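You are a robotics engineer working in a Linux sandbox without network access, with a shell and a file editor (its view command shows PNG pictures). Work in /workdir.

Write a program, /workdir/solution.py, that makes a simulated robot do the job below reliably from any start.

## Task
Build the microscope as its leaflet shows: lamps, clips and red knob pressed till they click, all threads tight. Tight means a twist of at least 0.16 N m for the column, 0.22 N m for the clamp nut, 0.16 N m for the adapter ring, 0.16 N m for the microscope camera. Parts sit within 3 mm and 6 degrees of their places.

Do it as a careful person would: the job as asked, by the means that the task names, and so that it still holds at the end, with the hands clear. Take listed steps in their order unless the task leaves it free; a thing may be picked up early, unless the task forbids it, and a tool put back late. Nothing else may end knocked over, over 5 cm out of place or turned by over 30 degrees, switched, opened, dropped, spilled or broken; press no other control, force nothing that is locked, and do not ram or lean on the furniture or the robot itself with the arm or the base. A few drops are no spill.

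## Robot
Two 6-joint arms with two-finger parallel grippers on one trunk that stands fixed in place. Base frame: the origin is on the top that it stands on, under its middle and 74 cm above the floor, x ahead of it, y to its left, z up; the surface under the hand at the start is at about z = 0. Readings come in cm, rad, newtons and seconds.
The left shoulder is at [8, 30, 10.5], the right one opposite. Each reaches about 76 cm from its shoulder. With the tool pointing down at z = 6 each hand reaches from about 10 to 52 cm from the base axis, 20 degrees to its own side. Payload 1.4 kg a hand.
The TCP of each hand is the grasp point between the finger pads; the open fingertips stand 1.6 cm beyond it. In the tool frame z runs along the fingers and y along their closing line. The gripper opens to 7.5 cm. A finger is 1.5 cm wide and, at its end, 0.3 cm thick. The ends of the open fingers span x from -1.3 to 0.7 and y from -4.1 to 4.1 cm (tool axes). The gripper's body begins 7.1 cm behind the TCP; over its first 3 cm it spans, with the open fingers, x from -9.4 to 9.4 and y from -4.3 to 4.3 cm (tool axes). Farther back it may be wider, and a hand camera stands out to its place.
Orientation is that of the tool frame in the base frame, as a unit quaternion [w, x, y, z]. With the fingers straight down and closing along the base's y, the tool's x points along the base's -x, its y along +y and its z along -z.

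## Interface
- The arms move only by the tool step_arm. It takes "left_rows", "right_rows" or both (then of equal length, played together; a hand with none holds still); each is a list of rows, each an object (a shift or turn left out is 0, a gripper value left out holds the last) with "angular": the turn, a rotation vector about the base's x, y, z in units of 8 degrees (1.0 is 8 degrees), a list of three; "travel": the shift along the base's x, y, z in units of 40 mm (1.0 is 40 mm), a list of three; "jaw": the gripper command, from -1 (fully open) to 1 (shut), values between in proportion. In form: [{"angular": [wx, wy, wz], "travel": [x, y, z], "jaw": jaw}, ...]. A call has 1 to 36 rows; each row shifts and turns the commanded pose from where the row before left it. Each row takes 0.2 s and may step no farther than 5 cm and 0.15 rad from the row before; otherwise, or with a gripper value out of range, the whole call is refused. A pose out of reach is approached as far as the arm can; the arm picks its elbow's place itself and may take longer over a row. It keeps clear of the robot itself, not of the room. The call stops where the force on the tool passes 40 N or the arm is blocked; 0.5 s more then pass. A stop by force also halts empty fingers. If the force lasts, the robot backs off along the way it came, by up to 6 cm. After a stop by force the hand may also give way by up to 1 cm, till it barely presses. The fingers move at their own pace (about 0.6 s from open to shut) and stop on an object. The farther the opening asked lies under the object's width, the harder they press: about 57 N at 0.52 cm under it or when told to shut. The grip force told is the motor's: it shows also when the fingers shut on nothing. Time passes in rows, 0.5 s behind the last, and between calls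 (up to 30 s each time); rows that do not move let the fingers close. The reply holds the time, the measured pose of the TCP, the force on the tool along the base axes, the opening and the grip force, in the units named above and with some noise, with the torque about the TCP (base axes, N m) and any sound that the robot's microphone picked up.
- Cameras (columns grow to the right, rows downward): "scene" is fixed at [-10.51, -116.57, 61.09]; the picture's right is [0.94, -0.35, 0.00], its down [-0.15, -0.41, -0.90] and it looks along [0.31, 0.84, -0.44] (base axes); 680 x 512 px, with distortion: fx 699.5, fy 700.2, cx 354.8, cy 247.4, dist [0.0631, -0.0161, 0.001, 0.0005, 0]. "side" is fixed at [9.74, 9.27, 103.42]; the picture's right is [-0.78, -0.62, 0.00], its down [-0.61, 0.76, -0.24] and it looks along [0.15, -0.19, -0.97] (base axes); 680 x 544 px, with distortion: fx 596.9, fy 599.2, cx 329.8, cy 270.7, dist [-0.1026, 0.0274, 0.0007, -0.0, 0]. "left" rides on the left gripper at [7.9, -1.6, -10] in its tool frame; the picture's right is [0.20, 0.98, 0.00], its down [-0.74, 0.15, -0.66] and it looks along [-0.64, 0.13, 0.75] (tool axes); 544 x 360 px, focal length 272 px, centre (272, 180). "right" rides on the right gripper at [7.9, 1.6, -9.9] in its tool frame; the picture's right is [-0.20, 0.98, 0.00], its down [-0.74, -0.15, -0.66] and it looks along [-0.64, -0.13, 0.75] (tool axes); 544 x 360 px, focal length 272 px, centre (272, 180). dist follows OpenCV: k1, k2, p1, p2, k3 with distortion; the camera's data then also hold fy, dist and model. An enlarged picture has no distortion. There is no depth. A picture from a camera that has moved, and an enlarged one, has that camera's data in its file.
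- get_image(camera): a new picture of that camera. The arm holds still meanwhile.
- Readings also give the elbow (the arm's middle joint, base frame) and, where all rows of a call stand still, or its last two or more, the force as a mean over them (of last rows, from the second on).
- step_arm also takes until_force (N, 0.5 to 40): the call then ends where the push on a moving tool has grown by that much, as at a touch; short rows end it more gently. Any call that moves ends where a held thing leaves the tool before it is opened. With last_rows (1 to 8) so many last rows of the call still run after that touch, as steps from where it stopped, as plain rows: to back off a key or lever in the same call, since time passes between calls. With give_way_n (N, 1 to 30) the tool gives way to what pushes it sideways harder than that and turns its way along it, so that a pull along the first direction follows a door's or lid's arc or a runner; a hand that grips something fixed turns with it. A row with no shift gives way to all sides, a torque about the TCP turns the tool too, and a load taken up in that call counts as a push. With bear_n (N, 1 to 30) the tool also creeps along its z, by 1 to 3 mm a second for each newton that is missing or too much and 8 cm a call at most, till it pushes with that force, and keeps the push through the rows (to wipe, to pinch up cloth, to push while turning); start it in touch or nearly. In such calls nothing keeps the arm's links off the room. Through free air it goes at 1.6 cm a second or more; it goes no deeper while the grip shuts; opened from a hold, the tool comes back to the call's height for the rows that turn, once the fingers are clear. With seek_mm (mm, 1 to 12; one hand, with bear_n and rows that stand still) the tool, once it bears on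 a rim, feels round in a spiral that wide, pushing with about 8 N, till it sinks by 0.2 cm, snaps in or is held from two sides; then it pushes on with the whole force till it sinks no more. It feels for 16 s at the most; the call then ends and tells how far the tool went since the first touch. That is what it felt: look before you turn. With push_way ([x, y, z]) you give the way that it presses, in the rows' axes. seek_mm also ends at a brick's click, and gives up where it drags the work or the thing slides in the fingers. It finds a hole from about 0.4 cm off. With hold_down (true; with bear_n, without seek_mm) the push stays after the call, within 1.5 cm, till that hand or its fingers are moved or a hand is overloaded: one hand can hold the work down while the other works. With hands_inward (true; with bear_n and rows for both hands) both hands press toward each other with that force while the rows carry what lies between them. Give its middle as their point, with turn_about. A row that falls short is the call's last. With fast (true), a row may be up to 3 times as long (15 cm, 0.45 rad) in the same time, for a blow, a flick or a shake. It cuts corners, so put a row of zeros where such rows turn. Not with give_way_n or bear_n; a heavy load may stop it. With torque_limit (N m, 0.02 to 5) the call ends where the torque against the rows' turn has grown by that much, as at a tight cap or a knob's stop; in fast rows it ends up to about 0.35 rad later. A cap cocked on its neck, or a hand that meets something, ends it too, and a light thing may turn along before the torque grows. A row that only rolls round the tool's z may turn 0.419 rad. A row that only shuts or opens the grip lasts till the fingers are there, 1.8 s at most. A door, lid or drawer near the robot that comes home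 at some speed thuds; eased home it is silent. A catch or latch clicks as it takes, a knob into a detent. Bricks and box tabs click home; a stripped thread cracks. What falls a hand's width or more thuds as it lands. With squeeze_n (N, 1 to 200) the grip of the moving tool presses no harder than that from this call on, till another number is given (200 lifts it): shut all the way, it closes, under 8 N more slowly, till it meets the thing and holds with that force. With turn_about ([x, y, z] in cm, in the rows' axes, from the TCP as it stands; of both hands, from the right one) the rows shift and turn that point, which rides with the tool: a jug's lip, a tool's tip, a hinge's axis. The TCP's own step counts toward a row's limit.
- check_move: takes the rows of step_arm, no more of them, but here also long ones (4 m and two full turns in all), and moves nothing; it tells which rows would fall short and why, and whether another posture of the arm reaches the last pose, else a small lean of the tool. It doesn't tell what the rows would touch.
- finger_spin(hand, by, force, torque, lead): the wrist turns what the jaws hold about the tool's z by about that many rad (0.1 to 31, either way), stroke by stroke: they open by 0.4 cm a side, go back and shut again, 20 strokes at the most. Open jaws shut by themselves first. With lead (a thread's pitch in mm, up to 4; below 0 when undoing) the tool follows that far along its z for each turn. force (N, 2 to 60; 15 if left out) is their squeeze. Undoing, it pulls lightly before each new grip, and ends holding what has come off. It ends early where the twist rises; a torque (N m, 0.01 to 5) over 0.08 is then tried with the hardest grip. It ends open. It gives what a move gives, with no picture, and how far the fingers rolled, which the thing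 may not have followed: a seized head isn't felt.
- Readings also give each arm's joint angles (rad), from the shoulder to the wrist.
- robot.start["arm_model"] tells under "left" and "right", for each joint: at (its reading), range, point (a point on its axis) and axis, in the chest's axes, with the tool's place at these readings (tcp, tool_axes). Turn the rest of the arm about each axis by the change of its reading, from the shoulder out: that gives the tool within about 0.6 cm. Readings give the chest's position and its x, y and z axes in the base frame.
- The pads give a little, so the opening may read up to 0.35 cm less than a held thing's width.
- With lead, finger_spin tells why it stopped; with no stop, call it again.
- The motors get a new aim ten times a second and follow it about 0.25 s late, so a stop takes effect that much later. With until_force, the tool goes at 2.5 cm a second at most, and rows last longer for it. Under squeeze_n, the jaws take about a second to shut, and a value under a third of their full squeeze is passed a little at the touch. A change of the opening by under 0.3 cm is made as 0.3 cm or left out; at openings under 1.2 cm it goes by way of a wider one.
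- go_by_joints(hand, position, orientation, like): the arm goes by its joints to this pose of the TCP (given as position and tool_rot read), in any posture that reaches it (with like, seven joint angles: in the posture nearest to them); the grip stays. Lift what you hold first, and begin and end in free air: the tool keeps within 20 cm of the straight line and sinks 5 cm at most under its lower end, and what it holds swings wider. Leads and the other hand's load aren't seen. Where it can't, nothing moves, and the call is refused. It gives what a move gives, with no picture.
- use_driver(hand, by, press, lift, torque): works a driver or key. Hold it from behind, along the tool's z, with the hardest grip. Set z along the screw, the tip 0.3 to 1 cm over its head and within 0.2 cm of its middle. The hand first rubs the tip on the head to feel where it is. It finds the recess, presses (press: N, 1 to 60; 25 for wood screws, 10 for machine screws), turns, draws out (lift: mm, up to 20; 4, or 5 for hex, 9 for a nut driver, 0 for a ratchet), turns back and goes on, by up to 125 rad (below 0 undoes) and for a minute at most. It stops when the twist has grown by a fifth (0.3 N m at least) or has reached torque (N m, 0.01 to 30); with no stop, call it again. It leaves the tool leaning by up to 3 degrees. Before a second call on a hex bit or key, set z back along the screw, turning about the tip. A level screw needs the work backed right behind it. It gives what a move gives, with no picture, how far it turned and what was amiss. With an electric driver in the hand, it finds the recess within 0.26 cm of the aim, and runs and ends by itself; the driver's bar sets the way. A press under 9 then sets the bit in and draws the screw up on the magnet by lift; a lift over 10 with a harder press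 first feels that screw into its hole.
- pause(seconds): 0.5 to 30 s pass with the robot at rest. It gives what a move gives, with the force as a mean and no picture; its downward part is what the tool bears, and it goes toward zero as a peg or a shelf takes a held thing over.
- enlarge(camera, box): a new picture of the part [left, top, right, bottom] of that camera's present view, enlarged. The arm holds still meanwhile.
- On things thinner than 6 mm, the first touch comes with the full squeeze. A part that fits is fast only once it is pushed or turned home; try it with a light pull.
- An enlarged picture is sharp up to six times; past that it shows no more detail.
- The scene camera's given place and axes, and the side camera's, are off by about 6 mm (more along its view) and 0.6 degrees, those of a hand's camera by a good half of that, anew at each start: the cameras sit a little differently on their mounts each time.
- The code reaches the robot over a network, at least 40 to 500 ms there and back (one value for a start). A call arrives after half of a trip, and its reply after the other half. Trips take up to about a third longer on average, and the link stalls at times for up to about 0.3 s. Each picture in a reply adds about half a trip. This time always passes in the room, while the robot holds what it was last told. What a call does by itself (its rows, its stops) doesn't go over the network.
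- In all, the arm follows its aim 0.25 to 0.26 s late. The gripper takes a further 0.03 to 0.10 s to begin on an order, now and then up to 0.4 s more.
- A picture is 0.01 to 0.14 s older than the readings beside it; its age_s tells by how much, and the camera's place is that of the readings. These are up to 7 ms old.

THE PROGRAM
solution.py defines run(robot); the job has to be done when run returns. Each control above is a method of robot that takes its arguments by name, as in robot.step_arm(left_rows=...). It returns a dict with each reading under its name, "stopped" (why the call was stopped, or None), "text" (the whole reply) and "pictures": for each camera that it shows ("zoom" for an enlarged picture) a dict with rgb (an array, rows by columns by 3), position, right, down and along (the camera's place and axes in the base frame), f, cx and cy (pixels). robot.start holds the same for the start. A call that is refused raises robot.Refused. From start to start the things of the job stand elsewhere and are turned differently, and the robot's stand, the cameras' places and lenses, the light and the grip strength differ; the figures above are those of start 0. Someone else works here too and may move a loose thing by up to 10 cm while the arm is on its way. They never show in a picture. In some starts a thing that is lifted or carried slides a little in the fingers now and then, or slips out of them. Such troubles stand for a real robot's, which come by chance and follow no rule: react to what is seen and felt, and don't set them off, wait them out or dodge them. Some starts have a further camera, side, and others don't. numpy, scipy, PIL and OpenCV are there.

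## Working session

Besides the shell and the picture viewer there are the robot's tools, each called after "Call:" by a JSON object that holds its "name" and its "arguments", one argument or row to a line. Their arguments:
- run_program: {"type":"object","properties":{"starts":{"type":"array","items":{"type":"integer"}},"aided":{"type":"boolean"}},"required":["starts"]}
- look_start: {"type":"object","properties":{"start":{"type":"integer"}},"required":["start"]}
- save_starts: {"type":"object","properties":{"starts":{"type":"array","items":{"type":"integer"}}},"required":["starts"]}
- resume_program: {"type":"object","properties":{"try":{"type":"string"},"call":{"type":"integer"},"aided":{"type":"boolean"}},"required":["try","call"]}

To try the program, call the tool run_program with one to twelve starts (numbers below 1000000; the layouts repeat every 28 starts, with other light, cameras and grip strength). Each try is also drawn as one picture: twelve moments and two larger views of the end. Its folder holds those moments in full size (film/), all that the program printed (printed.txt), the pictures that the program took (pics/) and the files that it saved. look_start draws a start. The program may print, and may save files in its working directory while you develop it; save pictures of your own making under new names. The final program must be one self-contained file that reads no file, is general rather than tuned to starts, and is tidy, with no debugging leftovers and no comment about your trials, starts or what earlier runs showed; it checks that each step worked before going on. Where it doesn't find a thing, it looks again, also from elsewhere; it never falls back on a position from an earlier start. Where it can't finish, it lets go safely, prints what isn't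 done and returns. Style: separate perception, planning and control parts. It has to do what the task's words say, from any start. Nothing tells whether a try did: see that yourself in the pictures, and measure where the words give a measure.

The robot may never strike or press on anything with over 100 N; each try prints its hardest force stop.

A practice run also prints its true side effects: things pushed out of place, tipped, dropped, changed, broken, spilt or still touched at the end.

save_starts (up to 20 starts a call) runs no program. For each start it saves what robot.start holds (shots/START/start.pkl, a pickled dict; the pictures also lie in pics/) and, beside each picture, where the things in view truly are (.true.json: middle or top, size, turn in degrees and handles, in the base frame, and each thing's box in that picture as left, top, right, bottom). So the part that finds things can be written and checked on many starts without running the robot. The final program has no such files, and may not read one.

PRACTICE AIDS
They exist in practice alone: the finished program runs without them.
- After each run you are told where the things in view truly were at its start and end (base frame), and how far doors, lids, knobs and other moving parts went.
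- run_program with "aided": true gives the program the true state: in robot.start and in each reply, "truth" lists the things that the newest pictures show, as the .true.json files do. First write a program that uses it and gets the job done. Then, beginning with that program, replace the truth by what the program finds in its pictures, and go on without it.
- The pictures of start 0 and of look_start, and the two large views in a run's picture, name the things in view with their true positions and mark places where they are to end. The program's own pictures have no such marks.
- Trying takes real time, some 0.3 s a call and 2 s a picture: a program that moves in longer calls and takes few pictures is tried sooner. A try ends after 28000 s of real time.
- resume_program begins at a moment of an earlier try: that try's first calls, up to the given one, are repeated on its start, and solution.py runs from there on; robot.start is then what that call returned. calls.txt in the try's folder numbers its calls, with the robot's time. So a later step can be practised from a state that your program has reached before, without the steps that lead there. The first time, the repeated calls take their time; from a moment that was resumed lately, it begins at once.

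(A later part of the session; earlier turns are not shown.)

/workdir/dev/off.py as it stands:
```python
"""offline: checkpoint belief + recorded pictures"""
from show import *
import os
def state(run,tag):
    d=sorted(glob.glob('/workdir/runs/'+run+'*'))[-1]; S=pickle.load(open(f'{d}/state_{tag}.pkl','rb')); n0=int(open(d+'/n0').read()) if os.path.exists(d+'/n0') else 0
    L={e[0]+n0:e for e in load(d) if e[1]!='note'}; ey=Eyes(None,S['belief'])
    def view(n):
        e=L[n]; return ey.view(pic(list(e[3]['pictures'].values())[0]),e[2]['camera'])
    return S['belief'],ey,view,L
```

```bash
cd /workdir && cat src/i_control.py src/j_crew.py
```

```text
from h_grasp import *

# =====================================================================================
# Control: the arms' moves.  Poses are true ones and are turned into readings here.
# =====================================================================================

STIFFNESS = np.array([80.0, 80.0, 80.0, 10.0, 10.0, 10.0])
MOST_TRIM = np.array([0.9, 0.9, 1.3, 0.05, 0.05, 0.05])


def offset(a, b):
    """Shift and turn from pose b to pose a, along the base's axes."""
    return np.r_[a[:3, 3] - b[:3, 3], rotvec(a[:3, :3] @ b[:3, :3].T)]


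def row(a, b):
    return {"travel": ((b[:3, 3] - a[:3, 3]) / 4).tolist(),
            "angular": (rotvec(b[:3, :3] @ a[:3, :3].T) / (8 * DEG)).tolist()}


def in_steps(poses, step, turn):
    """The poses, filled in so that each lies within a step and a turn of the one before."""
    fine = poses[:1]
    for a, b in zip(poses, poses[1:]):
        distance, angle = gap(a, b)
        count = int(max(distance / step, angle / min(turn, 0.145))) + 1
        fine += [blend(a, b, (i + 1) / count) for i in range(count)]
    return fine


class Arm:
    """The joints are springs: aim is the pose that they pull toward, trim makes up for their friction."""

    def __init__(self, robot, belief, hand):
        self.robot, self.belief, self.hand, self.error = robot, belief, hand, belief.errors[hand]
        self.reply, self.clicks = None, 0
        self.read(robot.start)
        self.aim, self.trim, self.weight = self.reading, np.zeros(6), 0.0

    def read(self, reply):
        self.reply = reply
        self.clicks += bool(re.search(r"heard:.*(snap|click)", reply["text"]))
        for hand in SIDE:
            if hand + "_joint angles" in reply:
                self.belief.read_joints(hand, np.delete(reply[hand + "_joint angles"], 2))
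                self.belief.opening[hand] = float(np.clip(reply[hand + "_finger_gap"], 0, OPEN))

    @property
    def joints(self):
        return self.error.true_joints()

    @property
    def tool(self):
        return self.belief.place(self.hand)

    @property
    def reading(self):
        return chain(self.hand, self.error.q)[0]

    @property
    def force(self):
        return np.array(self.reply.get(self.hand + "_mean force", self.reply[self.hand + "_ft_force"]))

    def twist(self, about):
        """The torque (N m) that resists a clockwise turn about an upright axis through a point."""
        return self.reply[self.hand + "_ft_torque"][2] + np.cross(self.tool[:3, 3] - about, self.reply[self.hand + "_ft_force"])[2] / 100

    def aim_for(self, q, push=0.0):
        """The aim that brings the arm to a posture and has it push straight down there (N)."""
        q = self.error.read_joints(q) + (push - self.weight) * weight_torques(self.hand, q) / STIFFNESS
        aim = chain(self.hand, q)[0]
        trimmed = joints_for(self.hand, pose(aim[:3, 3] + self.trim[:3], rot(self.trim[3:]) @ aim[:3, :3]))
        return chain(self.hand, np.clip(q if trimmed is None else trimmed, JOINT_LOW + 0.005, JOINT_HIGH - 0.005))[0]

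    def send(self, aims, step=4.8, turn=0.145, rest=0, opening=None, **options):
        """Set the fingers and lead the aim through some poses; tells why the arm was stopped, or None."""
        aims = in_steps([self.aim, *aims], step, turn)
        aims = aims[:opening is not None] + aims + aims[-1:] * rest
        for first in range(0, len(aims) - 1, 36):
            some = aims[first:first + 37]
            rows = [row(a, b) for a, b in zip(some, some[1:])]
            if opening is not None and first == 0:
                rows[0] = {"jaw": float(1 - 2 * opening / OPEN)}
            self.read(self.robot.step_arm(**{self.hand + "_rows": rows}, **options))
            self.aim = some[-1]
            if self.reply["stopped"]:
                self.aim, self.trim = self.reading, np.zeros(6)
                return self.reply["stopped"]
            short = re.search(r"out of reach.*?row (\d+): (.*?); short by ([\d.]+) cm and ([\d.]+) rad", self.reply["text"])
            if short:
                last, asked = some[int(short[1]) - 1:int(short[1]) + 1]
                distance, angle = gap(last, asked)
                self.aim = blend(asked, last, min(1, (float(short[3]) + 20 * float(short[4])) / (distance + 20 * angle + 1e-6)))
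                return short[2]
        return None

    def follow(self, path, room, body):
        """Go along a path of postures, slowly where there is little room."""
        aims, pace, self.trim = [], 0.8, np.zeros(6)
        for a, b in zip(path, path[1:]):
            length, s = room.sweep(a, b, body), 0.0
            turn = sum(gap(*[chain(self.hand, a + t * (b - a))[0] for t in ts])[1] for ts in ((0, 0.5), (0.5, 1)))
            while s < 1:
                clear = room.clearance(a + s * (b - a), body, 4.0)
                pace = np.clip(min(pace + 1.0, 0.7 + 0.9 * clear, 1.0 + 0.6 * (1 - s) * length), 0.8, 4.0)
                s = min(1.0, s + min(pace / length, 0.12 / (turn + 1e-6)))
                aims.append(self.aim_for(a + s * (b - a)))
        return self.send(aims)

    def go(self, goal, room, rounds=3):
        """Go to a posture by a free path.  Where an empty hand comes to rest tells where the robot truly aims."""
        body = room.body()
        stopped = self.follow(room.path(self.joints, goal, body, rounds), room, body)
        if stopped:
            raise (NoWay if "other arm" in stopped else Trouble)(f"the {self.hand} arm was stopped on its way: {stopped}")
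        if not self.belief.held(self.hand):
            self.aim = blend(self.aim, self.reading, 0.5)

    def posture(self, tool):
        q = joints_for(self.hand, tool)
        if q is None:
            raise Trouble(f"out of the {self.hand} arm's reach")
        return q

    def line(self, *tools, step=1.0, push=0.0, **options):
        """Go straight through some tool poses."""
        stopped = self.send([self.aim_for(self.posture(tool), push) for tool in tools], step, 0.08 * step, **options)
        if stopped:
            raise Trouble(f"the {self.hand} hand was stopped: {stopped}")

    def correct(self, tool, gain=0.9):
        """Aim beyond a pose by as much as friction has kept the arm from it."""
        self.trim = np.zeros(6)
        trim = offset(self.aim, self.aim_for(self.joints)) - (1 - gain) * offset(tool, self.tool)
        self.trim = np.clip(trim, -MOST_TRIM, MOST_TRIM)
        self.line(tool, step=0.7)

    def relax(self):
        """Stop pushing and bearing, and stay."""
        self.weight, self.trim = 0.0, np.zeros(6)
        self.send([self.aim_for(self.joints)], step=1.2)

    def wiggle(self, tool, radius, push):
        circle = [radius * np.array([np.cos(a), np.sin(a), 0]) for a in np.arange(13) * np.pi / 3]
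        self.line(*[shifted(tool, by) for by in circle], tool, push=push, rest=1)

    def settle(self, tool, within=0.1, tries=3, skew=0.8 * DEG):
        self.line(tool, step=0.7)
        for _ in range(tries):
            distance, angle = gap(self.tool, tool)
            if distance > within or angle > skew:
                self.correct(tool)

    def bear(self, q, start, end):
        """Raise or lower the downward push that the arm makes in a posture."""
        pushes = np.linspace(start, end, 2 + int(abs(end - start) / 2.5))[1:]
        return self.send([self.aim_for(q, push) for push in pushes], rest=3)

    def open(self, opening):
        if abs(opening - self.belief.opening[self.hand]) > 0.15:
            self.send([], opening=opening)

    def shut(self, force=200):
        self.send([], opening=0, squeeze_n=force)
        return self.belief.opening[self.hand]
from i_control import *

# =====================================================================================
# Control, part 2: the two arms together, getting about and looking.
# =====================================================================================

TRAY_ZONE = Shape(box((31, 50), (-43, -22), (9, 21), BLACK))
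SURVEY = (("left", (33, -9), 1.0), ("left", (38, 12), 1.0), ("left", (20, 8), 1.0), ("left", (22, 26), 1.0),
          ("left", (30, -8), 0.6), ("right", (33, -13), 1.0), ("right", (32, -27), 1.0), ("right", (34, -42), 1.0))
SHOW = np.array([1, 1, 1, 57.3, 57.3, 57.3])


def log(*words):
    pass


class Missing(Trouble):
    """A thing that is not where it was thought to be."""

    def __init__(self, name):
        super().__init__(f"the {name} is not where it should be")
        self.name = name


def rest_postures(hand):
    """Postures that are out of the way, swung out farther and farther."""
    tool = pose(arm_foot(hand) + (19, 5 * SIDE[hand], 21), tool_turn(15 * DEG * SIDE[hand], 24 * DEG))
    return [joints_for(hand, turned(tool, EZ * SIDE[hand] * angle * DEG, arm_foot(hand))) for angle in (0, 25, 50, 75)]


def points_of(name, place, heights=(-np.inf, np.inf)):
    """Some points on a part, between two heights on it."""
    skin = shape_of(name).skin(1.0)
    skin = skin[(skin[:, 2] > heights[0]) & (skin[:, 2] < heights[1])]
    return apply(place, skin[thinned(len(skin), 60)])


class Crew:
    def __init__(self, robot, belief=None):
        self.belief = belief or Belief()
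        self.eyes = Eyes(robot, self.belief)
        self.arms = {hand: Arm(robot, self.belief, hand) for hand in SIDE}
        self.sought = {name: laid_out(name) for name in ON_TABLE}
        self.swept, self.busy, self.bench = [], set(), None

    def room(self, hand, extra=(), **options):
        """The hand keeps above whatever has not been found."""
        floor = min(9.7, max([shape_of(name).skin(1.0)[:, 2].max() for name in self.sought], default=0))
        if "tray" in self.sought:
            floor, extra = 9.7, [*extra, (TRAY_ZONE, np.eye(4))]
        return Room(self.belief, hand, extra=extra, floor=floor, **options)

    def may_move(self, hand):
        return hand not in self.busy and not self.belief.held(hand)

    def rise(self, arm):
        """Up from the start pose, straight at first, leaning out as the wrist needs it."""
        tool = arm.tool
        across = np.cross(EZ, unit((tool[:3, 3] - arm_foot(arm.hand)) * (1, 1, 0)))
        stages = [(tool[2, 3] + 2.5, 3), (18, 13)] + [(25.5, 29)] * (arm.hand == "right")
        raised = [(shifted(tool, EZ * (z - tool[2, 3])), lean) for z, lean in stages]
        arm.line(*[turned(t, -across * lean * DEG, t[:3, 3]) for t, lean in raised], step=1.5)

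    def park(self, hand, stops=(None,)):
        """Rest an arm well away from some postures of the other one."""
        def apart(q):
            return min(5.0, *[arms_apart(self.belief, {hand: q, OTHER[hand]: stop}) for stop in stops])

        self.arms[hand].go(max(rest_postures(hand), key=apart), self.room(hand))

    def go(self, hand, q, later=()):
        """Move one arm, and first the other one out of its way, also for the tool poses that come later."""
        arm, other = self.arms[hand], OTHER[hand]
        stops = [q] + [arm.posture(tool) for tool in later]
        if self.may_move(other) and any(arms_apart(self.belief, {hand: s, other: None}) < 4.5 for s in stops):
            self.park(other, stops)
        try:
            arm.go(q, self.room(hand))
        except NoWay:
            if self.may_move(other):
                self.park(other, [*stops, *np.linspace(arm.joints, q, 3)])
            arm.go(q, self.room(hand, apart=2.5))

    def keep_free(self, hand, tools):
        """Keep the other arm out of the space that this one is about to use."""
        arm = self.arms[hand]
        self.swept = [thing for tool in tools for thing in self.belief.arm_things(hand, arm.posture(tool))]

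    def withdraw(self, hand, extra=()):
        """Draw a hand straight away from whatever it is close to."""
        arm, room = self.arms[hand], self.room(hand, extra, apart=0.5)
        if room.clearance(arm.joints, room.body()) < 1.2:
            away = way_out(room, arm.tool, room.body())
            arm.line(shifted(arm.tool, -2.5 * arm.tool[:3, 2]) if away is None else away)

    # ---------------------------------------------------------------- finding things

    def view_from(self, hand, points, distance, dislike, things=()):
        """Go to the best viewpoint for some points that the arm can get to."""
        arm, room = self.arms[hand], self.room(hand, swept=self.swept, apart=4.0)
        for _, q in zip(range(10), viewpoints(room, points, distance, dislike, things)):
            try:
                if effort(q, arm.joints) > 3:
                    arm.go(q, self.room(hand), 1)
                return
            except NoWay:
                log("no way to the viewpoint")

    def look_at(self, spot, distance, steepness, hand, sure=0.6):
        """Look for things round a spot on the table."""
        other = OTHER[hand]
        if self.may_move(other) and np.linalg.norm(self.arms[other].tool[:2, 3] - spot[:2]) < 22:
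            self.park(other)
        self.view_from(hand, [spot], distance, lambda way: 4 * abs(steepness - way[2]))
        self.look_round(hand, sure)

    def look_round(self, hand, sure=0.6):
        view = self.eyes.picture(hand)
        self.eyes.measure_fingers(view)
        self.eyes.measure_all(view)
        for name, poses in list(self.sought.items()):
            if name == "base" or self.belief.knows("base"):
                if self.eyes.search(view, name, poses, 0.47 if name == "tray" else sure):
                    log("found", name, untwist(self.belief.place(name)) * SHOW)
                    del self.sought[name]
                    if self.belief.riders(name):
                        self.eyes.measure_all(view)

    def survey(self):
        for arm in self.arms.values():
            self.rise(arm)
        for hand, spot, steepness in SURVEY:
            self.look_at(np.array([*spot, 0]), 30, steepness, hand)
        for name in ON_TABLE:
            self.find(name)
        self.bench = np.array([self.belief.place(name)[:2, 3] for name in self.belief.names()])

    def free_spots(self, name):
        """Spots on the part of the table where the kit was laid out, those between a part and the base first."""
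        edges = ConvexHull(self.bench).equations
        spots = np.mgrid[16:45:4, -30:27:4].reshape(2, -1).T
        spots = spots[(spots @ edges[:, :2].T + edges[:, 2]).max(1) < 0]
        return spots[np.argsort(np.linalg.norm(spots - 0.5 * self.belief.place(name)[:2, 3] - (13, -3), axis=1))]

    def find(self, name):
        """Look for a thing that is not known: first where there is a hint of it, then all over the table."""
        spots = [np.array([x, y, 0]) for y in (24, 8, -8, -24, -40) for x in (22, 38)]
        followed, steepness = [], cycle((0.8, 0.95, 0.65))
        for sure in (0.6, 0.53, 0.47):
            left = list(spots)
            while left and not self.belief.knows(name):
                spot = self.eyes.hints.pop(name, (0, None))[1]
                if spot is None or sum(np.linalg.norm(spot - old) < 3 for old in followed) >= 2:
                    spot = left.pop(0)
                followed.append(spot)
                log("looking for", name, spot)
                self.look_at(spot, 22 + shape_of(name).reach, next(steepness), "left" if spot[1] > -5 else "right", sure)
            followed = []
        if not self.belief.knows(name):
            raise Trouble(f"the {name} is not to be found")

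    def find_again(self, name):
        """Look for a thing that has been moved or has fallen, first round the place where it was."""
        was = apply(self.belief.place(name), shape_of(name).middle) * (1, 1, 0)
        self.belief.forget(name)
        self.sought[name], self.eyes.hints[name] = any_way(name), (0.3, was)
        self.look_round(min(SIDE, key=lambda hand: np.linalg.norm(self.arms[hand].tool[:3, 3] - was)))
        self.find(name)

    # ---------------------------------------------------------------- measuring things

    def survey_site(self, hand, name, points):
        """A picture enlarged round some points, in which the parts in place, but for one, have been measured."""
        belief, view = self.belief, self.eyes.close_up(hand, points)
        for other in belief.names():
            if other != name and belief.root(other) == "base":
                self.eyes.measure(view, other, 0.6)
        return view

    def inspect(self, hand, name, points):
        return self.eyes.measure(self.survey_site(hand, name, points), name, 0.55).sound

    def confirm(self, name, hand):
        """Whether a thing is about where it should be, as seen by a hand's camera that is brought to look."""
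        points = points_of(name, self.belief.place(name))
        if self.sees(hand, name, points) < 0.5 and self.may_move(hand):
            self.watch(hand, name, points, height=0.7)
        return self.inspect(hand, name, points)

    def sees(self, hand, name, points):
        """The share of some points on a part that a hand's camera sees from where it is."""
        belief = self.belief
        eye, local = belief.place(hand + " eye")[:3, 3], apply(inv(belief.place(hand + " eye")), points)
        inside = (np.abs(FOCAL * local[:, :2]) < PICTURE / 2 * local[:, 2:]).all(1) & (local[:, 2] < 32)
        things = belief.things([name]) + belief.hand_things(hand) + belief.arm_things(OTHER[hand])
        return inside.mean() * share_seen(eye, points, things)

    def watch(self, hand, name, points, tried=None, height=0.4):
        """Bring a hand's camera to see some points across the other camera's line of sight, from a side not tried."""
        belief, middle, tried = self.belief, np.mean(points, axis=0), [] if tried is None else tried
        first = unit(belief.place(OTHER[hand] + " eye")[:3, 3] - middle)

        def dislike(way):
            return 3 * (way @ first) ** 2 + 2 * abs(way[2] - height) + sum(15 * max(0, way @ old - 0.8) for old in tried)

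        self.view_from(hand, points, 20, dislike, belief.things([name]) + belief.arm_things(OTHER[hand]))
        tried.append(unit(belief.place(hand + " eye")[:3, 3] - middle))
        self.eyes.measure_all(self.eyes.picture(hand))
```

```bash
cd /workdir && cat src/k_job.py
```

```text
from j_crew import *

# =====================================================================================
# The job, part 1: taking a part and bringing it home.
# =====================================================================================


class Load:
    """A part in a hand.  yaw is how it is to stand on its seat, and slide the height at which it is let go."""

    def __init__(self, belief, name, taking):
        self.belief, self.name, self.part = belief, name, PARTS[name]
        self.planned, self.hand, self.grip = taking, taking.hand, taking.grip
        self.yaw = self.slide = 0.0
        self.clicks_before = np.inf

    @property
    def hold(self):
        return inv(self.belief.place(self.name)) @ self.belief.place(self.hand)

    def taking(self):
        """The hold as it has turned out."""
        taking = copy(self.planned)
        taking.hold = self.hold
        return taking

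    def seat(self, z=0.0):
        return seat_of(self.belief, self.name, z, self.yaw)

    def tool(self, z=0.0):
        return self.seat(z) @ self.hold

    def miss(self):
        return untwist(inv(self.seat()) @ self.belief.place(self.name))

    def swung(self, z):
        """The tool pose that gives the part a height and its yaw, and leaves the rest to what guides it."""
        miss, tool = self.miss(), self.belief.place(self.hand)
        return shifted(turned(tool, -EZ * miss[5], self.belief.place(self.name)[:3, 3]), EZ * (z - miss[2]))


class Handler(Crew):
    def __init__(self, robot, belief=None):
        super().__init__(robot, belief)
        self.load, self.steadied, self.clicked, self.clamped = None, None, set(), False
        self.holds_used = {name: [] for name in PARTS}

    def planner(self, name):
        return Planner(self.belief, name, self.holds_used[name])

    # ---------------------------------------------------------------- taking

    def hover(self, name, choices):
        """Bring an open hand near a part for the best hold that can be come at; tells the hold and the way back."""
        for _, taking in choices:
            hand, tool = taking.hand, self.belief.place(name) @ taking.hold
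            above = way_out(self.room(hand, other_arm=not self.may_move(OTHER[hand])), tool, taking.body)
            if above is not None:
                self.holds_used[name].append((hand, tool))
                self.arms[hand].open(taking.grip.opening)
                self.go(hand, self.arms[hand].posture(above), [tool])
                log("TAKE", name, hand, taking.lean / DEG, taking.heading / DEG, taking.grip.tip, taking.grip.at)
                return taking, above[:3, 3] - tool[:3, 3]
        raise NoWay(f"no way to take the {name}")

    def close_on(self, name, choices):
        """Shut a hand on a part where it is."""
        belief = self.belief
        taking, back = self.hover(name, choices)
        arm, root = self.arms[taking.hand], belief.root(name)
        if root not in SIDE:
            belief.loosen(root, in_plane(belief.place(root), 0.2, 1.0))
        if belief.parent[name] in (None, "tray"):
            belief.loosen(name, in_plane(belief.place(name), 0.15, 4 * shows_yaw(name)))
        self.eyes.measure_all(self.eyes.picture(arm.hand))
        seen = self.inspect(arm.hand, name, points_of(name, belief.place(name)))
        if not seen and not self.confirm(name, OTHER[arm.hand]):
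            raise Missing(name)
        arm.line(shifted(belief.place(name) @ taking.hold, 0.5 * back))
        self.inspect(arm.hand, name, points_of(name, belief.place(name)))
        arm.settle(belief.place(name) @ taking.hold, 0.12)
        log("at grasp", untwist(inv(belief.place(name) @ taking.hold) @ arm.tool) * SHOW)
        width = arm.shut()
        log("width", width, taking.grip.width)
        if abs(width + 0.15 - taking.grip.width) > 0.35:
            arm.open(taking.grip.opening)
            raise Trouble(f"the {name} is not between the fingers as it should be")
        return taking

    def grasp(self, name, choices):
        belief, taking = self.belief, self.close_on(name, choices)
        fingers, grip = taking.hand + " fingers", taking.grip
        local = inv(belief.place(fingers)) @ belief.place(name)
        middle = apply(local, grip.middle)
        belief.put(name, shifted(local, -EY * middle[1]), spread(0.12, (2.5, 2.5, 5 * shows_yaw(name))), fingers)
        self.load = Load(belief, name, taking)
        return self.load

    def pick_up(self, name, choices):
        load = self.grasp(name, choices)
        arm = self.arms[load.hand]
        arm.weight = load.part.weight
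        arm.line(shifted(arm.tool, EZ * (load.part.lift + 2.0)), step=0.6)
        seen = self.inspect(arm.hand, name, points_of(name, self.belief.place(name)))
        log("in hand", seen, untwist(load.planned.hold @ self.belief.local[name]) * SHOW, "force", arm.force)

    def open_up(self, load, local, doubt, parent):
        """Let go of a part, which then is expected at some place on a parent, and draw the hand away."""
        arm, was = self.arms[load.hand], (shape_of(load.name), self.belief.place(load.name))
        arm.relax()
        arm.open(load.grip.ajar)
        self.belief.put(load.name, local, doubt, parent)
        self.load, self.swept = None, []
        self.withdraw(load.hand, [was])

    # ---------------------------------------------------------------- changing the hold

    def put_aside(self, load, place):
        arm, name = self.arms[load.hand], load.name
        self.go(load.hand, arm.posture(shifted(place @ load.hold, 3 * EZ)), [place @ load.hold])
        self.remeasure(load, points_of(name, place), [load.hand])
        arm.settle(shifted(place @ load.hold, 0.6 * EZ), 0.2)
        arm.line(shifted(place @ load.hold, -0.3 * EZ), step=0.3, rest=1)
        there = self.belief.place(name)
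        log("aside", untwist(inv(place) @ there) * SHOW)
        there = upright(*there[:2, 3], 0, yaw_of(there))
        self.open_up(load, there, in_plane(there, 0.4, 4), None)
        if not self.confirm(name, load.hand):
            raise Missing(name)

    def hand_over(self, load, place, taker):
        giver = self.arms[load.hand]
        self.go(load.hand, giver.posture(place @ load.hold))
        self.remeasure(load, points_of(load.name, place), [load.hand])
        self.grasp(load.name, [(0, taker)])
        self.arms[taker.hand].weight, giver.weight = load.part.weight, 0.0
        giver.open(load.grip.opening)
        self.withdraw(load.hand)
        self.park(load.hand)

    def fetch(self, name):
        """Get a part into a hold in which it can be put home; tells how to put it."""
        for _ in range(5):
            planner, load = self.planner(name), self.load
            if load is None:
                self.pick_up(name, planner.first_holds(self.free_spots(name)))
                continue
            ways = puttings(planner.without[load.hand], name, load.grip, load.hold)
            if ways:
                return ways[0]
            for _, way in planner.detours([(0.0, load.taking())], self.free_spots(name))[:1]:
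                log("DETOUR", way.place[:3, 3], yaw_of(way.place) / DEG, way.taker and way.taker.lean / DEG)
                if way.taker:
                    self.hand_over(load, way.place, way.taker)
                else:
                    self.put_aside(load, way.place)
        raise NoWay(f"no hold in which the {name} can be put home")

    # ---------------------------------------------------------------- bringing home

    def remeasure(self, load, points, hands=None, tried=None):
        """Measure afresh how a part sits in the hand after it was carried, with both cameras if need be."""
        belief, name = self.belief, load.name
        belief.loosen(name, spread(0.1, 2.0))
        belief.loosen("base", in_plane(belief.place("base"), 0.1, 0.4))
        points = np.vstack([points, points_of(name, belief.place(name))])
        seen = []
        for hand in hands or (load.hand, OTHER[load.hand]):
            if hand == load.hand:
                self.eyes.measure_all(self.eyes.picture(hand))
            else:
                self.watch(hand, name, points, tried)
            seen.append(self.inspect(hand, name, points))
            log("remeasured", hand, int(seen[-1]), load.miss() * SHOW)
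        if not any(seen):
            raise Missing(name)

    def check(self, load):
        """Measure a held part against what it goes onto."""
        points = np.vstack([points_of(load.name, self.belief.place(load.name)), load.seat(load.miss()[2] - 1.5)[:3, 3]])
        if not any([self.inspect(hand, load.name, points) for hand in SIDE]):
            self.remeasure(load, points)

    def bring(self, load, putting):
        arm, part = self.arms[load.hand], load.part
        load.yaw, load.slide = putting.yaw, putting.slide
        stops = [load.tool(z) for z in np.linspace(part.depth + 1.2, load.slide, 4)]
        self.go(load.hand, arm.posture(stops[0]), stops[1:])
        self.keep_free(load.hand, stops + [shifted(stops[-1], -5 * EZ)] * (part.joint == "click"))
        self.remeasure(load, points_of(load.name, load.seat(part.depth - part.lead)))

    def align(self, load, height):
        arm = self.arms[load.hand]
        arm.line(load.tool(height), step=0.7)
        for _ in range(3):
            self.check(load)
            for _ in range(3):
                if np.hypot(*load.miss()[:2]) > 0.08 or np.linalg.norm(load.miss()[3:]) > 0.8 * DEG:
                    arm.correct(load.tool(height))
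            log("aligned", load.miss() * SHOW)
            if np.hypot(*load.miss()[:2]) < 0.12:
                break

    def sink(self, load, height, enough, step, shake=0.3):
        """Lower a held part to a height, and shake it gently if it stops short of enough."""
        arm = self.arms[load.hand]
        arm.line(load.tool(height), step=step)
        log("lowered", height, load.miss() * SHOW, arm.force)
        if load.miss()[2] > enough:
            arm.line(load.tool(height), push=3, rest=2)
            log("nudged", load.miss() * SHOW, arm.force)
        if load.miss()[2] > enough:
            arm.wiggle(load.tool(load.miss()[2] - 0.3), shake, 3)
            log("wiggled", load.miss() * SHOW, arm.force)
        return load.miss()[2] <= enough

    def enter(self, load, end):
        """Start a held part into its fit, which it is to follow down to some height."""
        arm, part = self.arms[load.hand], load.part
        gate = part.depth - part.lead
        if part.lead:
            arm.settle(load.tool(part.depth + 0.45), 0.2)
        tried = []
        for shake in (0.3, 0.45, 0.6):
            self.align(load, gate + 0.45)
            if self.sink(load, max(end, gate - 0.9), max(end + 0.2, gate - 0.5), 0.25, shake):
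                return
            arm.line(load.tool(gate + 0.8), step=0.5)
            self.remeasure(load, points_of(load.name, load.seat(gate)), tried=tried)
        raise Trouble(f"the {load.name} doesn't go in")

    def slide_down(self, load, end):
        start = load.miss()[2]
        for height in np.linspace(start, end, 2 + int(abs(start - end) / 2))[1:]:
            if not self.sink(load, height, height + 0.35, 0.5):
                break

    def square_up(self, load):
        """Turn a part that is guided by its fit to its yaw."""
        arm, height = self.arms[load.hand], min(load.miss()[2], load.slide)
        for _ in range(4):
            self.check(load)
            log("squaring", load.miss() * SHOW)
            if abs(load.miss()[5]) < 0.5 * load.part.play:
                break
            arm.relax()
            arm.settle(load.swung(height), 0.15, 4, 0.3 * load.part.play)

    def has_clicked(self, load):
        if self.arms[load.hand].clicks > load.clicks_before:
            self.clicked.add(load.name)
        return load.name in self.clicked

    def press(self, load):
        """Push harder and harder until the part clicks, or the arm bends too much for the push to be straight."""
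        arm = self.arms[load.hand]
        q, start, last = arm.posture(load.swung(load.miss()[2])), load.miss(), 0
        for push in (10, 15, 20, 24, 28, 31, 34, 37):
            stopped, last = arm.bear(q, last, push), push
            log("push", push, arm.force, load.miss() * SHOW, self.has_clicked(load), stopped)
            if stopped or self.has_clicked(load) or np.hypot(*(load.miss() - start)[:2]) > 0.6:
                break
        arm.send([arm.aim_for(q)], step=1.0, rest=2)
        self.has_clicked(load)

    def set_home(self, load):
        """Take a part that is in its fit the rest of the way, and let it go."""
        part = load.part
        if part.joint == "loose" and load.miss()[2] > load.slide + 0.15:
            self.slide_down(load, load.slide)
        if not part.any_yaw:
            self.square_up(load)
        if part.joint == "click" and not self.has_clicked(load):
            self.press(load)
        miss = load.miss()
        rest = self.rest_of(load.name) @ upright(0, 0, part.rest * (part.joint == "thread"), load.yaw + miss[5])
        self.open_up(load, rest, spread((0.1, 0.1, 0.25), (1.5, 1.5, 3 * shows_yaw(load.name))), part.host)
        log("let go", miss * SHOW)
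        self.examine(load.name, miss[2])

    def deliver(self, load, putting):
        self.bring(load, putting)
        load.clicks_before = self.arms[load.hand].clicks
        self.enter(load, load.slide if load.part.joint == "loose" else load.part.rest - 0.1)
        self.set_home(load)

    # ---------------------------------------------------------------- holding the work

    def steady(self, name, taking):
        """Take hold of a part on its host and keep it true."""
        load = self.steadied = self.grasp(name, [(0, taking)])
        self.load, load.yaw = None, load.part.any_yaw * load.miss()[5]
        self.remeasure(load, points_of(name, load.seat()))
        self.arms[load.hand].settle(load.tool(), 0.1)
        if not load.part.any_yaw:
            self.square_up(load)
        if name == "screen bracket":
            self.belief.put("washer", PARTS["washer"].seat, spread(0.06, 1), "base")

    def let_be(self):
        load, self.steadied = self.steadied, None
        if load is not None:
            local = load.part.seat @ upright(0, 0, 0, load.yaw + load.miss()[5])
            self.open_up(load, local, spread((0.1, 0.1, 0.15), (2, 2.5, 1.5 * shows_yaw(load.name))), load.part.host)

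    # ---------------------------------------------------------------- looking at the work

    def rest_of(self, name):
        return PARTS[name].seat if self.clamped else PARTS[name].seat @ PARTS[name].sag

    def miss_of(self, name):
        """How far a part on its host is from its seat."""
        local = inv(self.rest_of(name)) @ self.belief.local[name]
        return untwist(local @ upright(0, 0, 0, -yaw_of(local) * PARTS[name].any_yaw))

    def yaw_on_base(self, name):
        """The yaw of a part that looks the same after half a turn."""
        return wrap(yaw_of(inv(self.belief.place("base")) @ self.belief.place(name)), np.pi)

    def examine(self, name, let_go_at=0.0):
        """Measure a part on its host; it may have stuck anywhere up to the height at which it was let go."""
        belief, tried = self.belief, []
        local, doubt, host = belief.local[name], belief.doubt(name, belief.parent[name]), belief.parent[name]
        guesses = [local @ upright(0, 0, z) for z in (0, *np.arange(let_go_at, 0.9, -1.2))]
        points = np.vstack([points_of(name, belief.place(host) @ guess) for guess in guesses[:2]])
        for attempt in range(4):
            hands = [hand for hand in SIDE if self.sees(hand, name, points) > 0.3]
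            if attempt or not hands:
                hands = sorted(SIDE, key=lambda hand: -SIDE[hand] * points[0, 1])[attempt % 2:][:1]
                self.watch(hands[0], name, points, tried, 0.55)
            views = [self.survey_site(hand, name, points) for hand in hands]
            for guess in guesses:
                belief.put(name, guess, doubt, host)
                if any([self.eyes.measure(view, name, 0.62).sound for view in views]) and self.miss_of(name)[2] > -0.35:
                    log("END", name, self.miss_of(name) * SHOW)
                    return
        raise Missing(name)
```

```bash
cd /workdir && cat src/l_screw.py src/m_build.py; cat dev/shapefit.py
```

```text
from k_job import *

# =====================================================================================
# The job, part 2: threads.
# =====================================================================================


class Screwing:
    """One hand at a part on its thread, turning it stroke by stroke; at is the hand's angle along the stroke."""

    def __init__(self, crew, name):
        self.crew, self.belief, self.name, self.thread = crew, crew.belief, name, PARTS[name].thread
        self.turning, taking = self.choose()
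        self.arm, self.at = crew.arms[self.turning.hand], self.turning.length / 2
        log("TURN", name, self.arm.hand, self.turning.lean / DEG, self.turning.length / DEG, self.turning.grip.tip)
        if taking:
            crew.steady(self.thread.drags, taking)
        self.hover = way_out(crew.room(self.arm.hand), self.arc(self.at)[0], self.turning.body)
        if self.hover is None:
            raise NoWay(f"no way to the {name}")
        self.arm.open(self.turning.grip.round_about)
        crew.go(self.arm.hand, self.arm.posture(self.hover), self.turning.arc(0, self.turning.length)[::3])
        crew.eyes.measure_all(crew.eyes.picture(self.arm.hand))
        if not self.look() and not crew.confirm(name, OTHER[self.arm.hand]):
            raise Missing(name)
        self.arm.line(self.arc(self.at)[0])

    def choose(self):
        """How one hand is to turn the part, and how the other one is to hold what would turn along."""
        belief, name, drags = self.belief, self.name, self.thread.drags
        ways = [way for _, way in steadied_turnings(belief, name)] if drags else [(t, None) for t in turnings(belief, name)]
        for turning, taking in ways[:25]:
            stops = [(turning, turning.tool(turning.length / 2, 0.1))]
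            stops += [(taking, belief.place(drags) @ taking.hold)] if drags else []
            if all(way_out(self.crew.room(way.hand, other_arm=False), tool, way.body) is not None for way, tool in stops):
                return turning, taking
        raise NoWay(f"no way to turn the {name}")

    @property
    def height(self):
        return self.crew.miss_of(self.name)[2]

    def arc(self, end):
        return self.turning.arc(self.at, end, self.height)[1:]

    def look(self):
        foot = points_of(self.name, self.belief.place(self.name) @ upright(0, 0, -1), (-1, 5.5))
        return self.crew.inspect(self.arm.hand, self.name, foot)

    def square(self, angle):
        """The first angle from a given one on at which the fingers meet the part's faces squarely."""
        if is_round(self.name):
            return angle
        yaw = yaw_of(inv(PARTS[self.name].seat) @ self.belief.local[self.name])
        return angle + (self.turning.first - angle - yaw + 3 * DEG) % (np.pi / 2) - 3 * DEG

    def reach_back(self, start):
        """Swing the open hand to where the next stroke can begin."""
        for opening in (self.turning.grip.round_about, None):
            goal = self.square(start)
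            if opening or abs(goal - self.at) > 2 * DEG:
                self.arm.line(*self.arc(goal), step=1.9, opening=opening)
                self.at = goal
                self.look()

    def turn(self, end, squeeze):
        """Grip the part if need be, and turn it; tells the twist at the end, or None if the fingers came off."""
        arm, belief, angle = self.arm, self.belief, end - self.at
        grip = dict(opening=0, squeeze_n=squeeze) if belief.opening[arm.hand] > self.turning.grip.width + 0.4 else {}
        try:
            arm.line(*self.arc(end), push=2, step=1.9, rest=1, **grip)
            twist = np.sign(angle) * self.thread.sense * arm.twist(belief.place(self.name)[:3, 3])
        except Trouble:
            twist = None
        self.at = end
        belief.local[self.name] = belief.local[self.name] @ upright(0, 0, 0, -angle * self.thread.sense)
        belief.loosen(self.name, spread((0.02, 0.02, 0.04 * abs(angle)), (0.3, 0.3, 5 * shows_yaw(self.name))))
        log("turn", angle / DEG, twist, arm.force, self.height, belief.opening[arm.hand])
        return twist

    def stroke(self, squeeze, most=np.inf):
        """One stroke, in short pieces near the seat; tells the twist at its end."""
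        self.reach_back(max(0, (self.turning.length - most) / 2) if is_round(self.name) else 0)
        end = min(self.turning.length, self.at + most)
        for angle in np.linspace(self.at, end, 2 + int((end - self.at) / (36 * DEG)) * (self.height < 0.17))[1:]:
            twist = self.turn(angle, squeeze)
            if twist is None or twist > 0.24:
                break
        return twist or 0.0

    def run_down(self, height):
        for _ in range(int(55 / self.turning.length)):
            if self.height < height or self.stroke(self.thread.squeeze) > 0.24:
                return
        raise Trouble(f"the {self.name} turns without going down")

    def tighten(self):
        """Turn on till a fresh grip, too, meets with more than the twist that is asked for and the arm's own friction."""
        squeeze = self.thread.squeeze
        for _ in range(8):
            self.run_down(-np.inf)
            twist = self.stroke(squeeze, 25 * DEG)
            if twist > self.thread.tight + 0.2:
                return
            squeeze = min(squeeze * (1.25 if twist > 0.2 else 1), 200)
        raise Trouble(f"the {self.name} doesn't get tight")

    def back_off(self, angle):
        length = self.turning.length
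        for _ in range(int(np.ceil(angle / length))):
            self.reach_back(length if is_round(self.name) else length - np.pi / 2)
            self.turn(0, 200)

    def face_front(self):
        """Turn a square part, with what turns freely under it, till it is square with the base."""
        for _ in range(6):
            self.reach_back(0)
            askew = self.crew.yaw_on_base(self.name)
            log("askew", askew / DEG)
            if abs(askew) < 1.5 * DEG:
                break
            self.turn(min((self.at + askew + 4 * DEG) % np.pi - 4 * DEG, self.turning.length), self.thread.squeeze)

    def leave(self):
        self.arm.line(*self.arc(self.turning.length / 2), step=1.9, opening=self.turning.grip.round_about)
        self.look()
        self.arm.line(self.hover)
        self.crew.let_be()
from l_screw import *

# =====================================================================================
# The job, part 3: the order of things, and what to do when a step has not come off.
# =====================================================================================

ARMS = ("lamp bracket", "focus arm", "screen bracket")


class Builder(Handler):
    def is_home(self, name):
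        part, miss = PARTS[name], self.miss_of(name)
        return miss[2] < 0.25 and abs(miss[5]) < part.play and (part.joint != "click" or name in self.clicked)

    def set_right(self, name):
        """Take hold of a part on its host again, to turn it, lower it or press it home."""
        log("REDO", name)
        load = self.grasp(name, self.planner(name).in_place()[:25])
        load.yaw, load.clicks_before = load.part.any_yaw * load.miss()[5], self.arms[load.hand].clicks
        self.keep_free(load.hand, [self.arms[load.hand].tool, load.tool()])
        self.remeasure(load, points_of(name, load.seat()))
        self.set_home(load)

    def arms_askew(self):
        """Measure the three arms against the base from the front; tells those that are turned too far."""
        belief, tried = self.belief, []
        for name in ARMS:
            belief.loosen(name, spread(0.02, (0.5, 0.5, 1.5)))
        points = np.vstack([points_of(name, belief.place(name))[::3] for name in ("plate", "column", *ARMS)])
        for hand in SIDE:
            front = belief.place("base")[:3, :3] @ unit((-0.45 * SIDE[hand], -1, 0.9))
            self.view_from(hand, points, 27, lambda way: 5 * np.linalg.norm(way - front), belief.arm_things(OTHER[hand]))
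            self.eyes.measure_all(self.eyes.picture(hand))
        log("ARMS", *[self.miss_of(name)[2:] * SHOW[2:] for name in ARMS])
        return [name for name in ARMS if abs(self.miss_of(name)[5]) > PARTS[name].play + 0.5 * DEG * self.clamped]

    def clamp(self):
        """Run the nut down, set the arms true, which creep round meanwhile, and only then make it tight."""
        for attempt in range(3):
            screwing = Screwing(self, "nut")
            if attempt:
                screwing.back_off(2 * np.pi)
            screwing.run_down(0.17)
            screwing.leave()
            self.clamped = False
            for _ in range(4):
                askew = [name for name in self.arms_askew() if name != "screen bracket"]
                if not askew:
                    break
                self.set_right(askew[0])
            self.screw("nut")
            self.clamped = True
            for name in (*ARMS, "washer"):
                self.settle_down(name)
            if not self.arms_askew():
                return

    def screw(self, name):
        screwing = Screwing(self, name)
        screwing.tighten()
        screwing.leave()

    def run_on(self, name):
        """Run a part on the lens down till the lens is about to turn along."""
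        screwing = Screwing(self, name)
        screwing.run_down(0.05)
        if shows_yaw(name):
            screwing.face_front()
        screwing.leave()

    def mount_camera(self):
        """The lens lies loosely in its arm: turned against the camera, it draws both threads between them tight."""
        self.run_on("camera")
        self.screw("lens")
        self.examine("camera")
        if abs(self.yaw_on_base("camera")) > 3 * DEG:
            self.run_on("camera")

    def settle_down(self, name):
        """Take a part to be on its seat, turned as it was last seen."""
        local = self.rest_of(name) @ upright(0, 0, 0, yaw_of(inv(PARTS[name].seat) @ self.belief.local[name]))
        self.belief.put(name, local, spread((0.04, 0.04, 0.06), (0.7, 0.7, shows_yaw(name))), PARTS[name].host)

    def finish(self, name):
        if name == "nut":
            self.clamp()
        elif name == "camera":
            self.mount_camera()
        elif name == "adapter":
            self.run_on(name)
        elif name == "column":
            self.screw(name)
        for _ in range(3):
            if not self.is_home(name):
                self.set_right(name)
        if not self.is_home(name):
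            raise Trouble(f"the {name} is not home")
        self.settle_down(name)

    def allow_settling(self):
        """Parts that lie loosely on the microscope may have shifted a little."""
        for name, part in PARTS.items():
            if part.joint == "loose" and self.belief.knows(name) and self.belief.parent[name] == part.host:
                self.belief.loosen(name, spread(0.02, (0.4, 0.4, 0.6 * shows_yaw(name))))

    def install(self, name):
        for thing in ("base", name):
            self.find(self.belief.root(thing))
        self.allow_settling()
        if self.belief.parent[name] != PARTS[name].host:
            putting = self.fetch(name)
            self.deliver(self.load, putting)
        self.finish(name)

    # ---------------------------------------------------------------- when a step has not come off

    def free_load(self, load):
        """Draw a held part out of its fit, or tell that it has left the hand."""
        arm = self.arms[load.hand]
        if abs(arm.shut() + 0.15 - load.grip.width) > 0.6:
            self.load, arm.weight = None, 0.0
            return False
        miss = load.miss()
        if np.hypot(*miss[:2]) < 1.5 and miss[2] < load.part.depth + 0.5:
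            arm.line(load.swung(load.part.depth + 1.2), step=0.5)
        return True

    def recover(self, trouble):
        """Get the hands clear and the belief right again."""
        belief, load, self.swept = self.belief, self.load, []
        missing = trouble.name if isinstance(trouble, Missing) else None
        if load is not None and not self.free_load(load):
            missing = load.name
            belief.hang(missing, None)
        self.let_be()
        for hand, arm in self.arms.items():
            if not belief.held(hand):
                arm.relax()
                if arm.reply.get(hand + "_finger_force", 0) > 5:
                    arm.open(min(belief.opening[hand] + 1.2, OPEN))
                self.withdraw(hand)
        if missing and belief.root(missing) not in SIDE:
            root = belief.root(missing)
            hand = min(SIDE, key=lambda hand: np.linalg.norm(self.arms[hand].tool[:3, 3] - belief.place(root)[:3, 3]))
            self.find_again(missing if root == missing or self.confirm(root, hand) else root)

    def persist(self, step, *arguments):
        last = None
        for _ in range(8):
            try:
                if last:
                    self.recover(last)
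                return step(*arguments)
            except Trouble as trouble:
                log("TROUBLE", trouble)
                last = trouble
        raise last
from off import *
from scipy.spatial import cKDTree
def shapefit(fn,p,groups,dof,spans=(14,10,7,5,4,3,3),cams=False,sigp=0.15,fixed=()):
    """groups: list of dict(views=[..],place=T,around=[..]); dof: indexes of twist (world frame about the origin of the part)"""
    fn(p); keys=[k for k in p if k not in fixed]; p0=dict(p)
    for span in spans:
        sh=fn(p); shs=[fn(dict(p,**{k:p[k]+1e-4})) for k in keys]; rows=[]; n=len(keys); blocks=[]
        for g in groups:
            g['i']=n; n+=len(dof)
            for v in g['views']:
                v.i=n; n+=6*cams
        A=np.zeros((n,n)); b=np.zeros(n); data=[]
        for g in groups:
            pl=g['place']
            for v in g['views']:
                o=Outline(v,sh,pl,g.get('around',()),most=900)
                if len(o.points)<5: continue
                W=apply(pl,o.points); px=v.project(W); d=o.match(px,span); ok=np.isfinite(d); J=np.zeros((len(W),n))
                eye=v.camera[:3,3]; sp=4*max(np.linalg.norm(apply(pl,sh.middle)-eye),5)/v.f
                e0=sh.edges(pl,eye,sp)[0]; idx=cKDTree(e0).query(o.points)[1]
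                for k,s2 in enumerate(shs):
                    e=s2.edges(pl,eye,sp)[0]; e=e[idx] if len(e)==len(e0) else e[cKDTree(e).query(o.points)[1]]
                    J[:,k]=np.clip(((v.project(apply(pl,e))-px)*o.normals).sum(1)/1e-4,-150,150)
                for j,k in enumerate(dof):
                    J[:,g['i']+j]=((v.project(apply(mv(pl,np.eye(6)[k]*1e-4),o.points))-px)*o.normals).sum(1)/1e-4
                if cams:
                    c=v.camera
                    for k in range(6):
                        v.camera=c@twist(np.eye(6)[k]*1e-4); J[:,v.i+k]=((v.project(W)-px)*o.normals).sum(1)/1e-4
                    v.camera=c
                data.append((J[ok],d[ok]))
        J=np.vstack([a for a,_ in data]); d=np.concatenate([a for _,a in data]); x=np.zeros(n)
        Pr=np.full(n,1.0); Pr[:len(keys)]=4/sigp**2; e=np.zeros(n); e[:len(keys)]=[p[k]-p0[k] for k in keys]
        for g in groups:
            for v in g['views']:
                if cams:
                    t=inv(v.told)@v.camera; e[v.i:v.i+6]=np.r_[t[:3,3],rotvec(t)]; Pr[v.i:v.i+6]=getattr(v,'prior',[4,4,2,3e4,3e4,3e4])
        for it in range(6):
            w=1/(1+((d-J@x)/(0.3*span))**2)**2; H=J.T@(J*w[:,None])+np.diag(Pr); x=np.linalg.solve(H,J.T@(w*d)-Pr*e)
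        for k,key in enumerate(keys): p[key]+=x[k]
        for g in groups:
            t=np.zeros(6); t[dof]=x[g['i']:g['i']+len(dof)]; g['place']=mv(g['place'],t)
            for v in g['views']:
                if cams: v.camera=v.camera@twist(x[v.i:v.i+6])
    sd=np.sqrt(np.diag(np.linalg.inv(H)))*3
    print(fn.__name__,'inl %.2f'%(abs(d-J@x)<1).mean(),' '.join('%s=%.2f%s'%(k,p[k],'?' if sd[i]>0.05 else '') for i,k in enumerate(keys)))
    return fn(p)
def mv(pl,x): return pose(pl[:3,3]+x[:3],rot(x[3:])@pl[:3,:3])
def noted(run,name,ns,prior=(30,30,10,2e4,2e4,2e4)):
    """one group per picture, placed as the run fitted it"""
    d=sorted(glob.glob('/workdir/runs/'+run+'*'))[-1]; n0=int(open(d+'/n0').read()) if os.path.exists(d+'/n0') else 0; R=load(d); G=[]
    for n in ns:
        e=[e for e in R if e[0]==n-n0 and e[1]!='note'][0]; N={x[2]['name']:x[2] for x in R if x[1]=='note' and x[2].get('n')==n-n0}
        if name not in N: continue
        m=N[name]; hid=[(s,t) for t,o in m['tools'].values() for s in (fingers_shape(round(o,1)),palm_shape(round(o,1)))]
        v=View(pic(list(e[3]['pictures'].values())[0]),e[2]['camera'],m['camera'],hid); v.told=v.camera; v.prior=list(prior)
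        G.append(dict(views=[v],place=m['place'],around=[(shape_of(k),x['place']) for k,x in N.items() if k!=name and x['share']>.6]))
    return G
```

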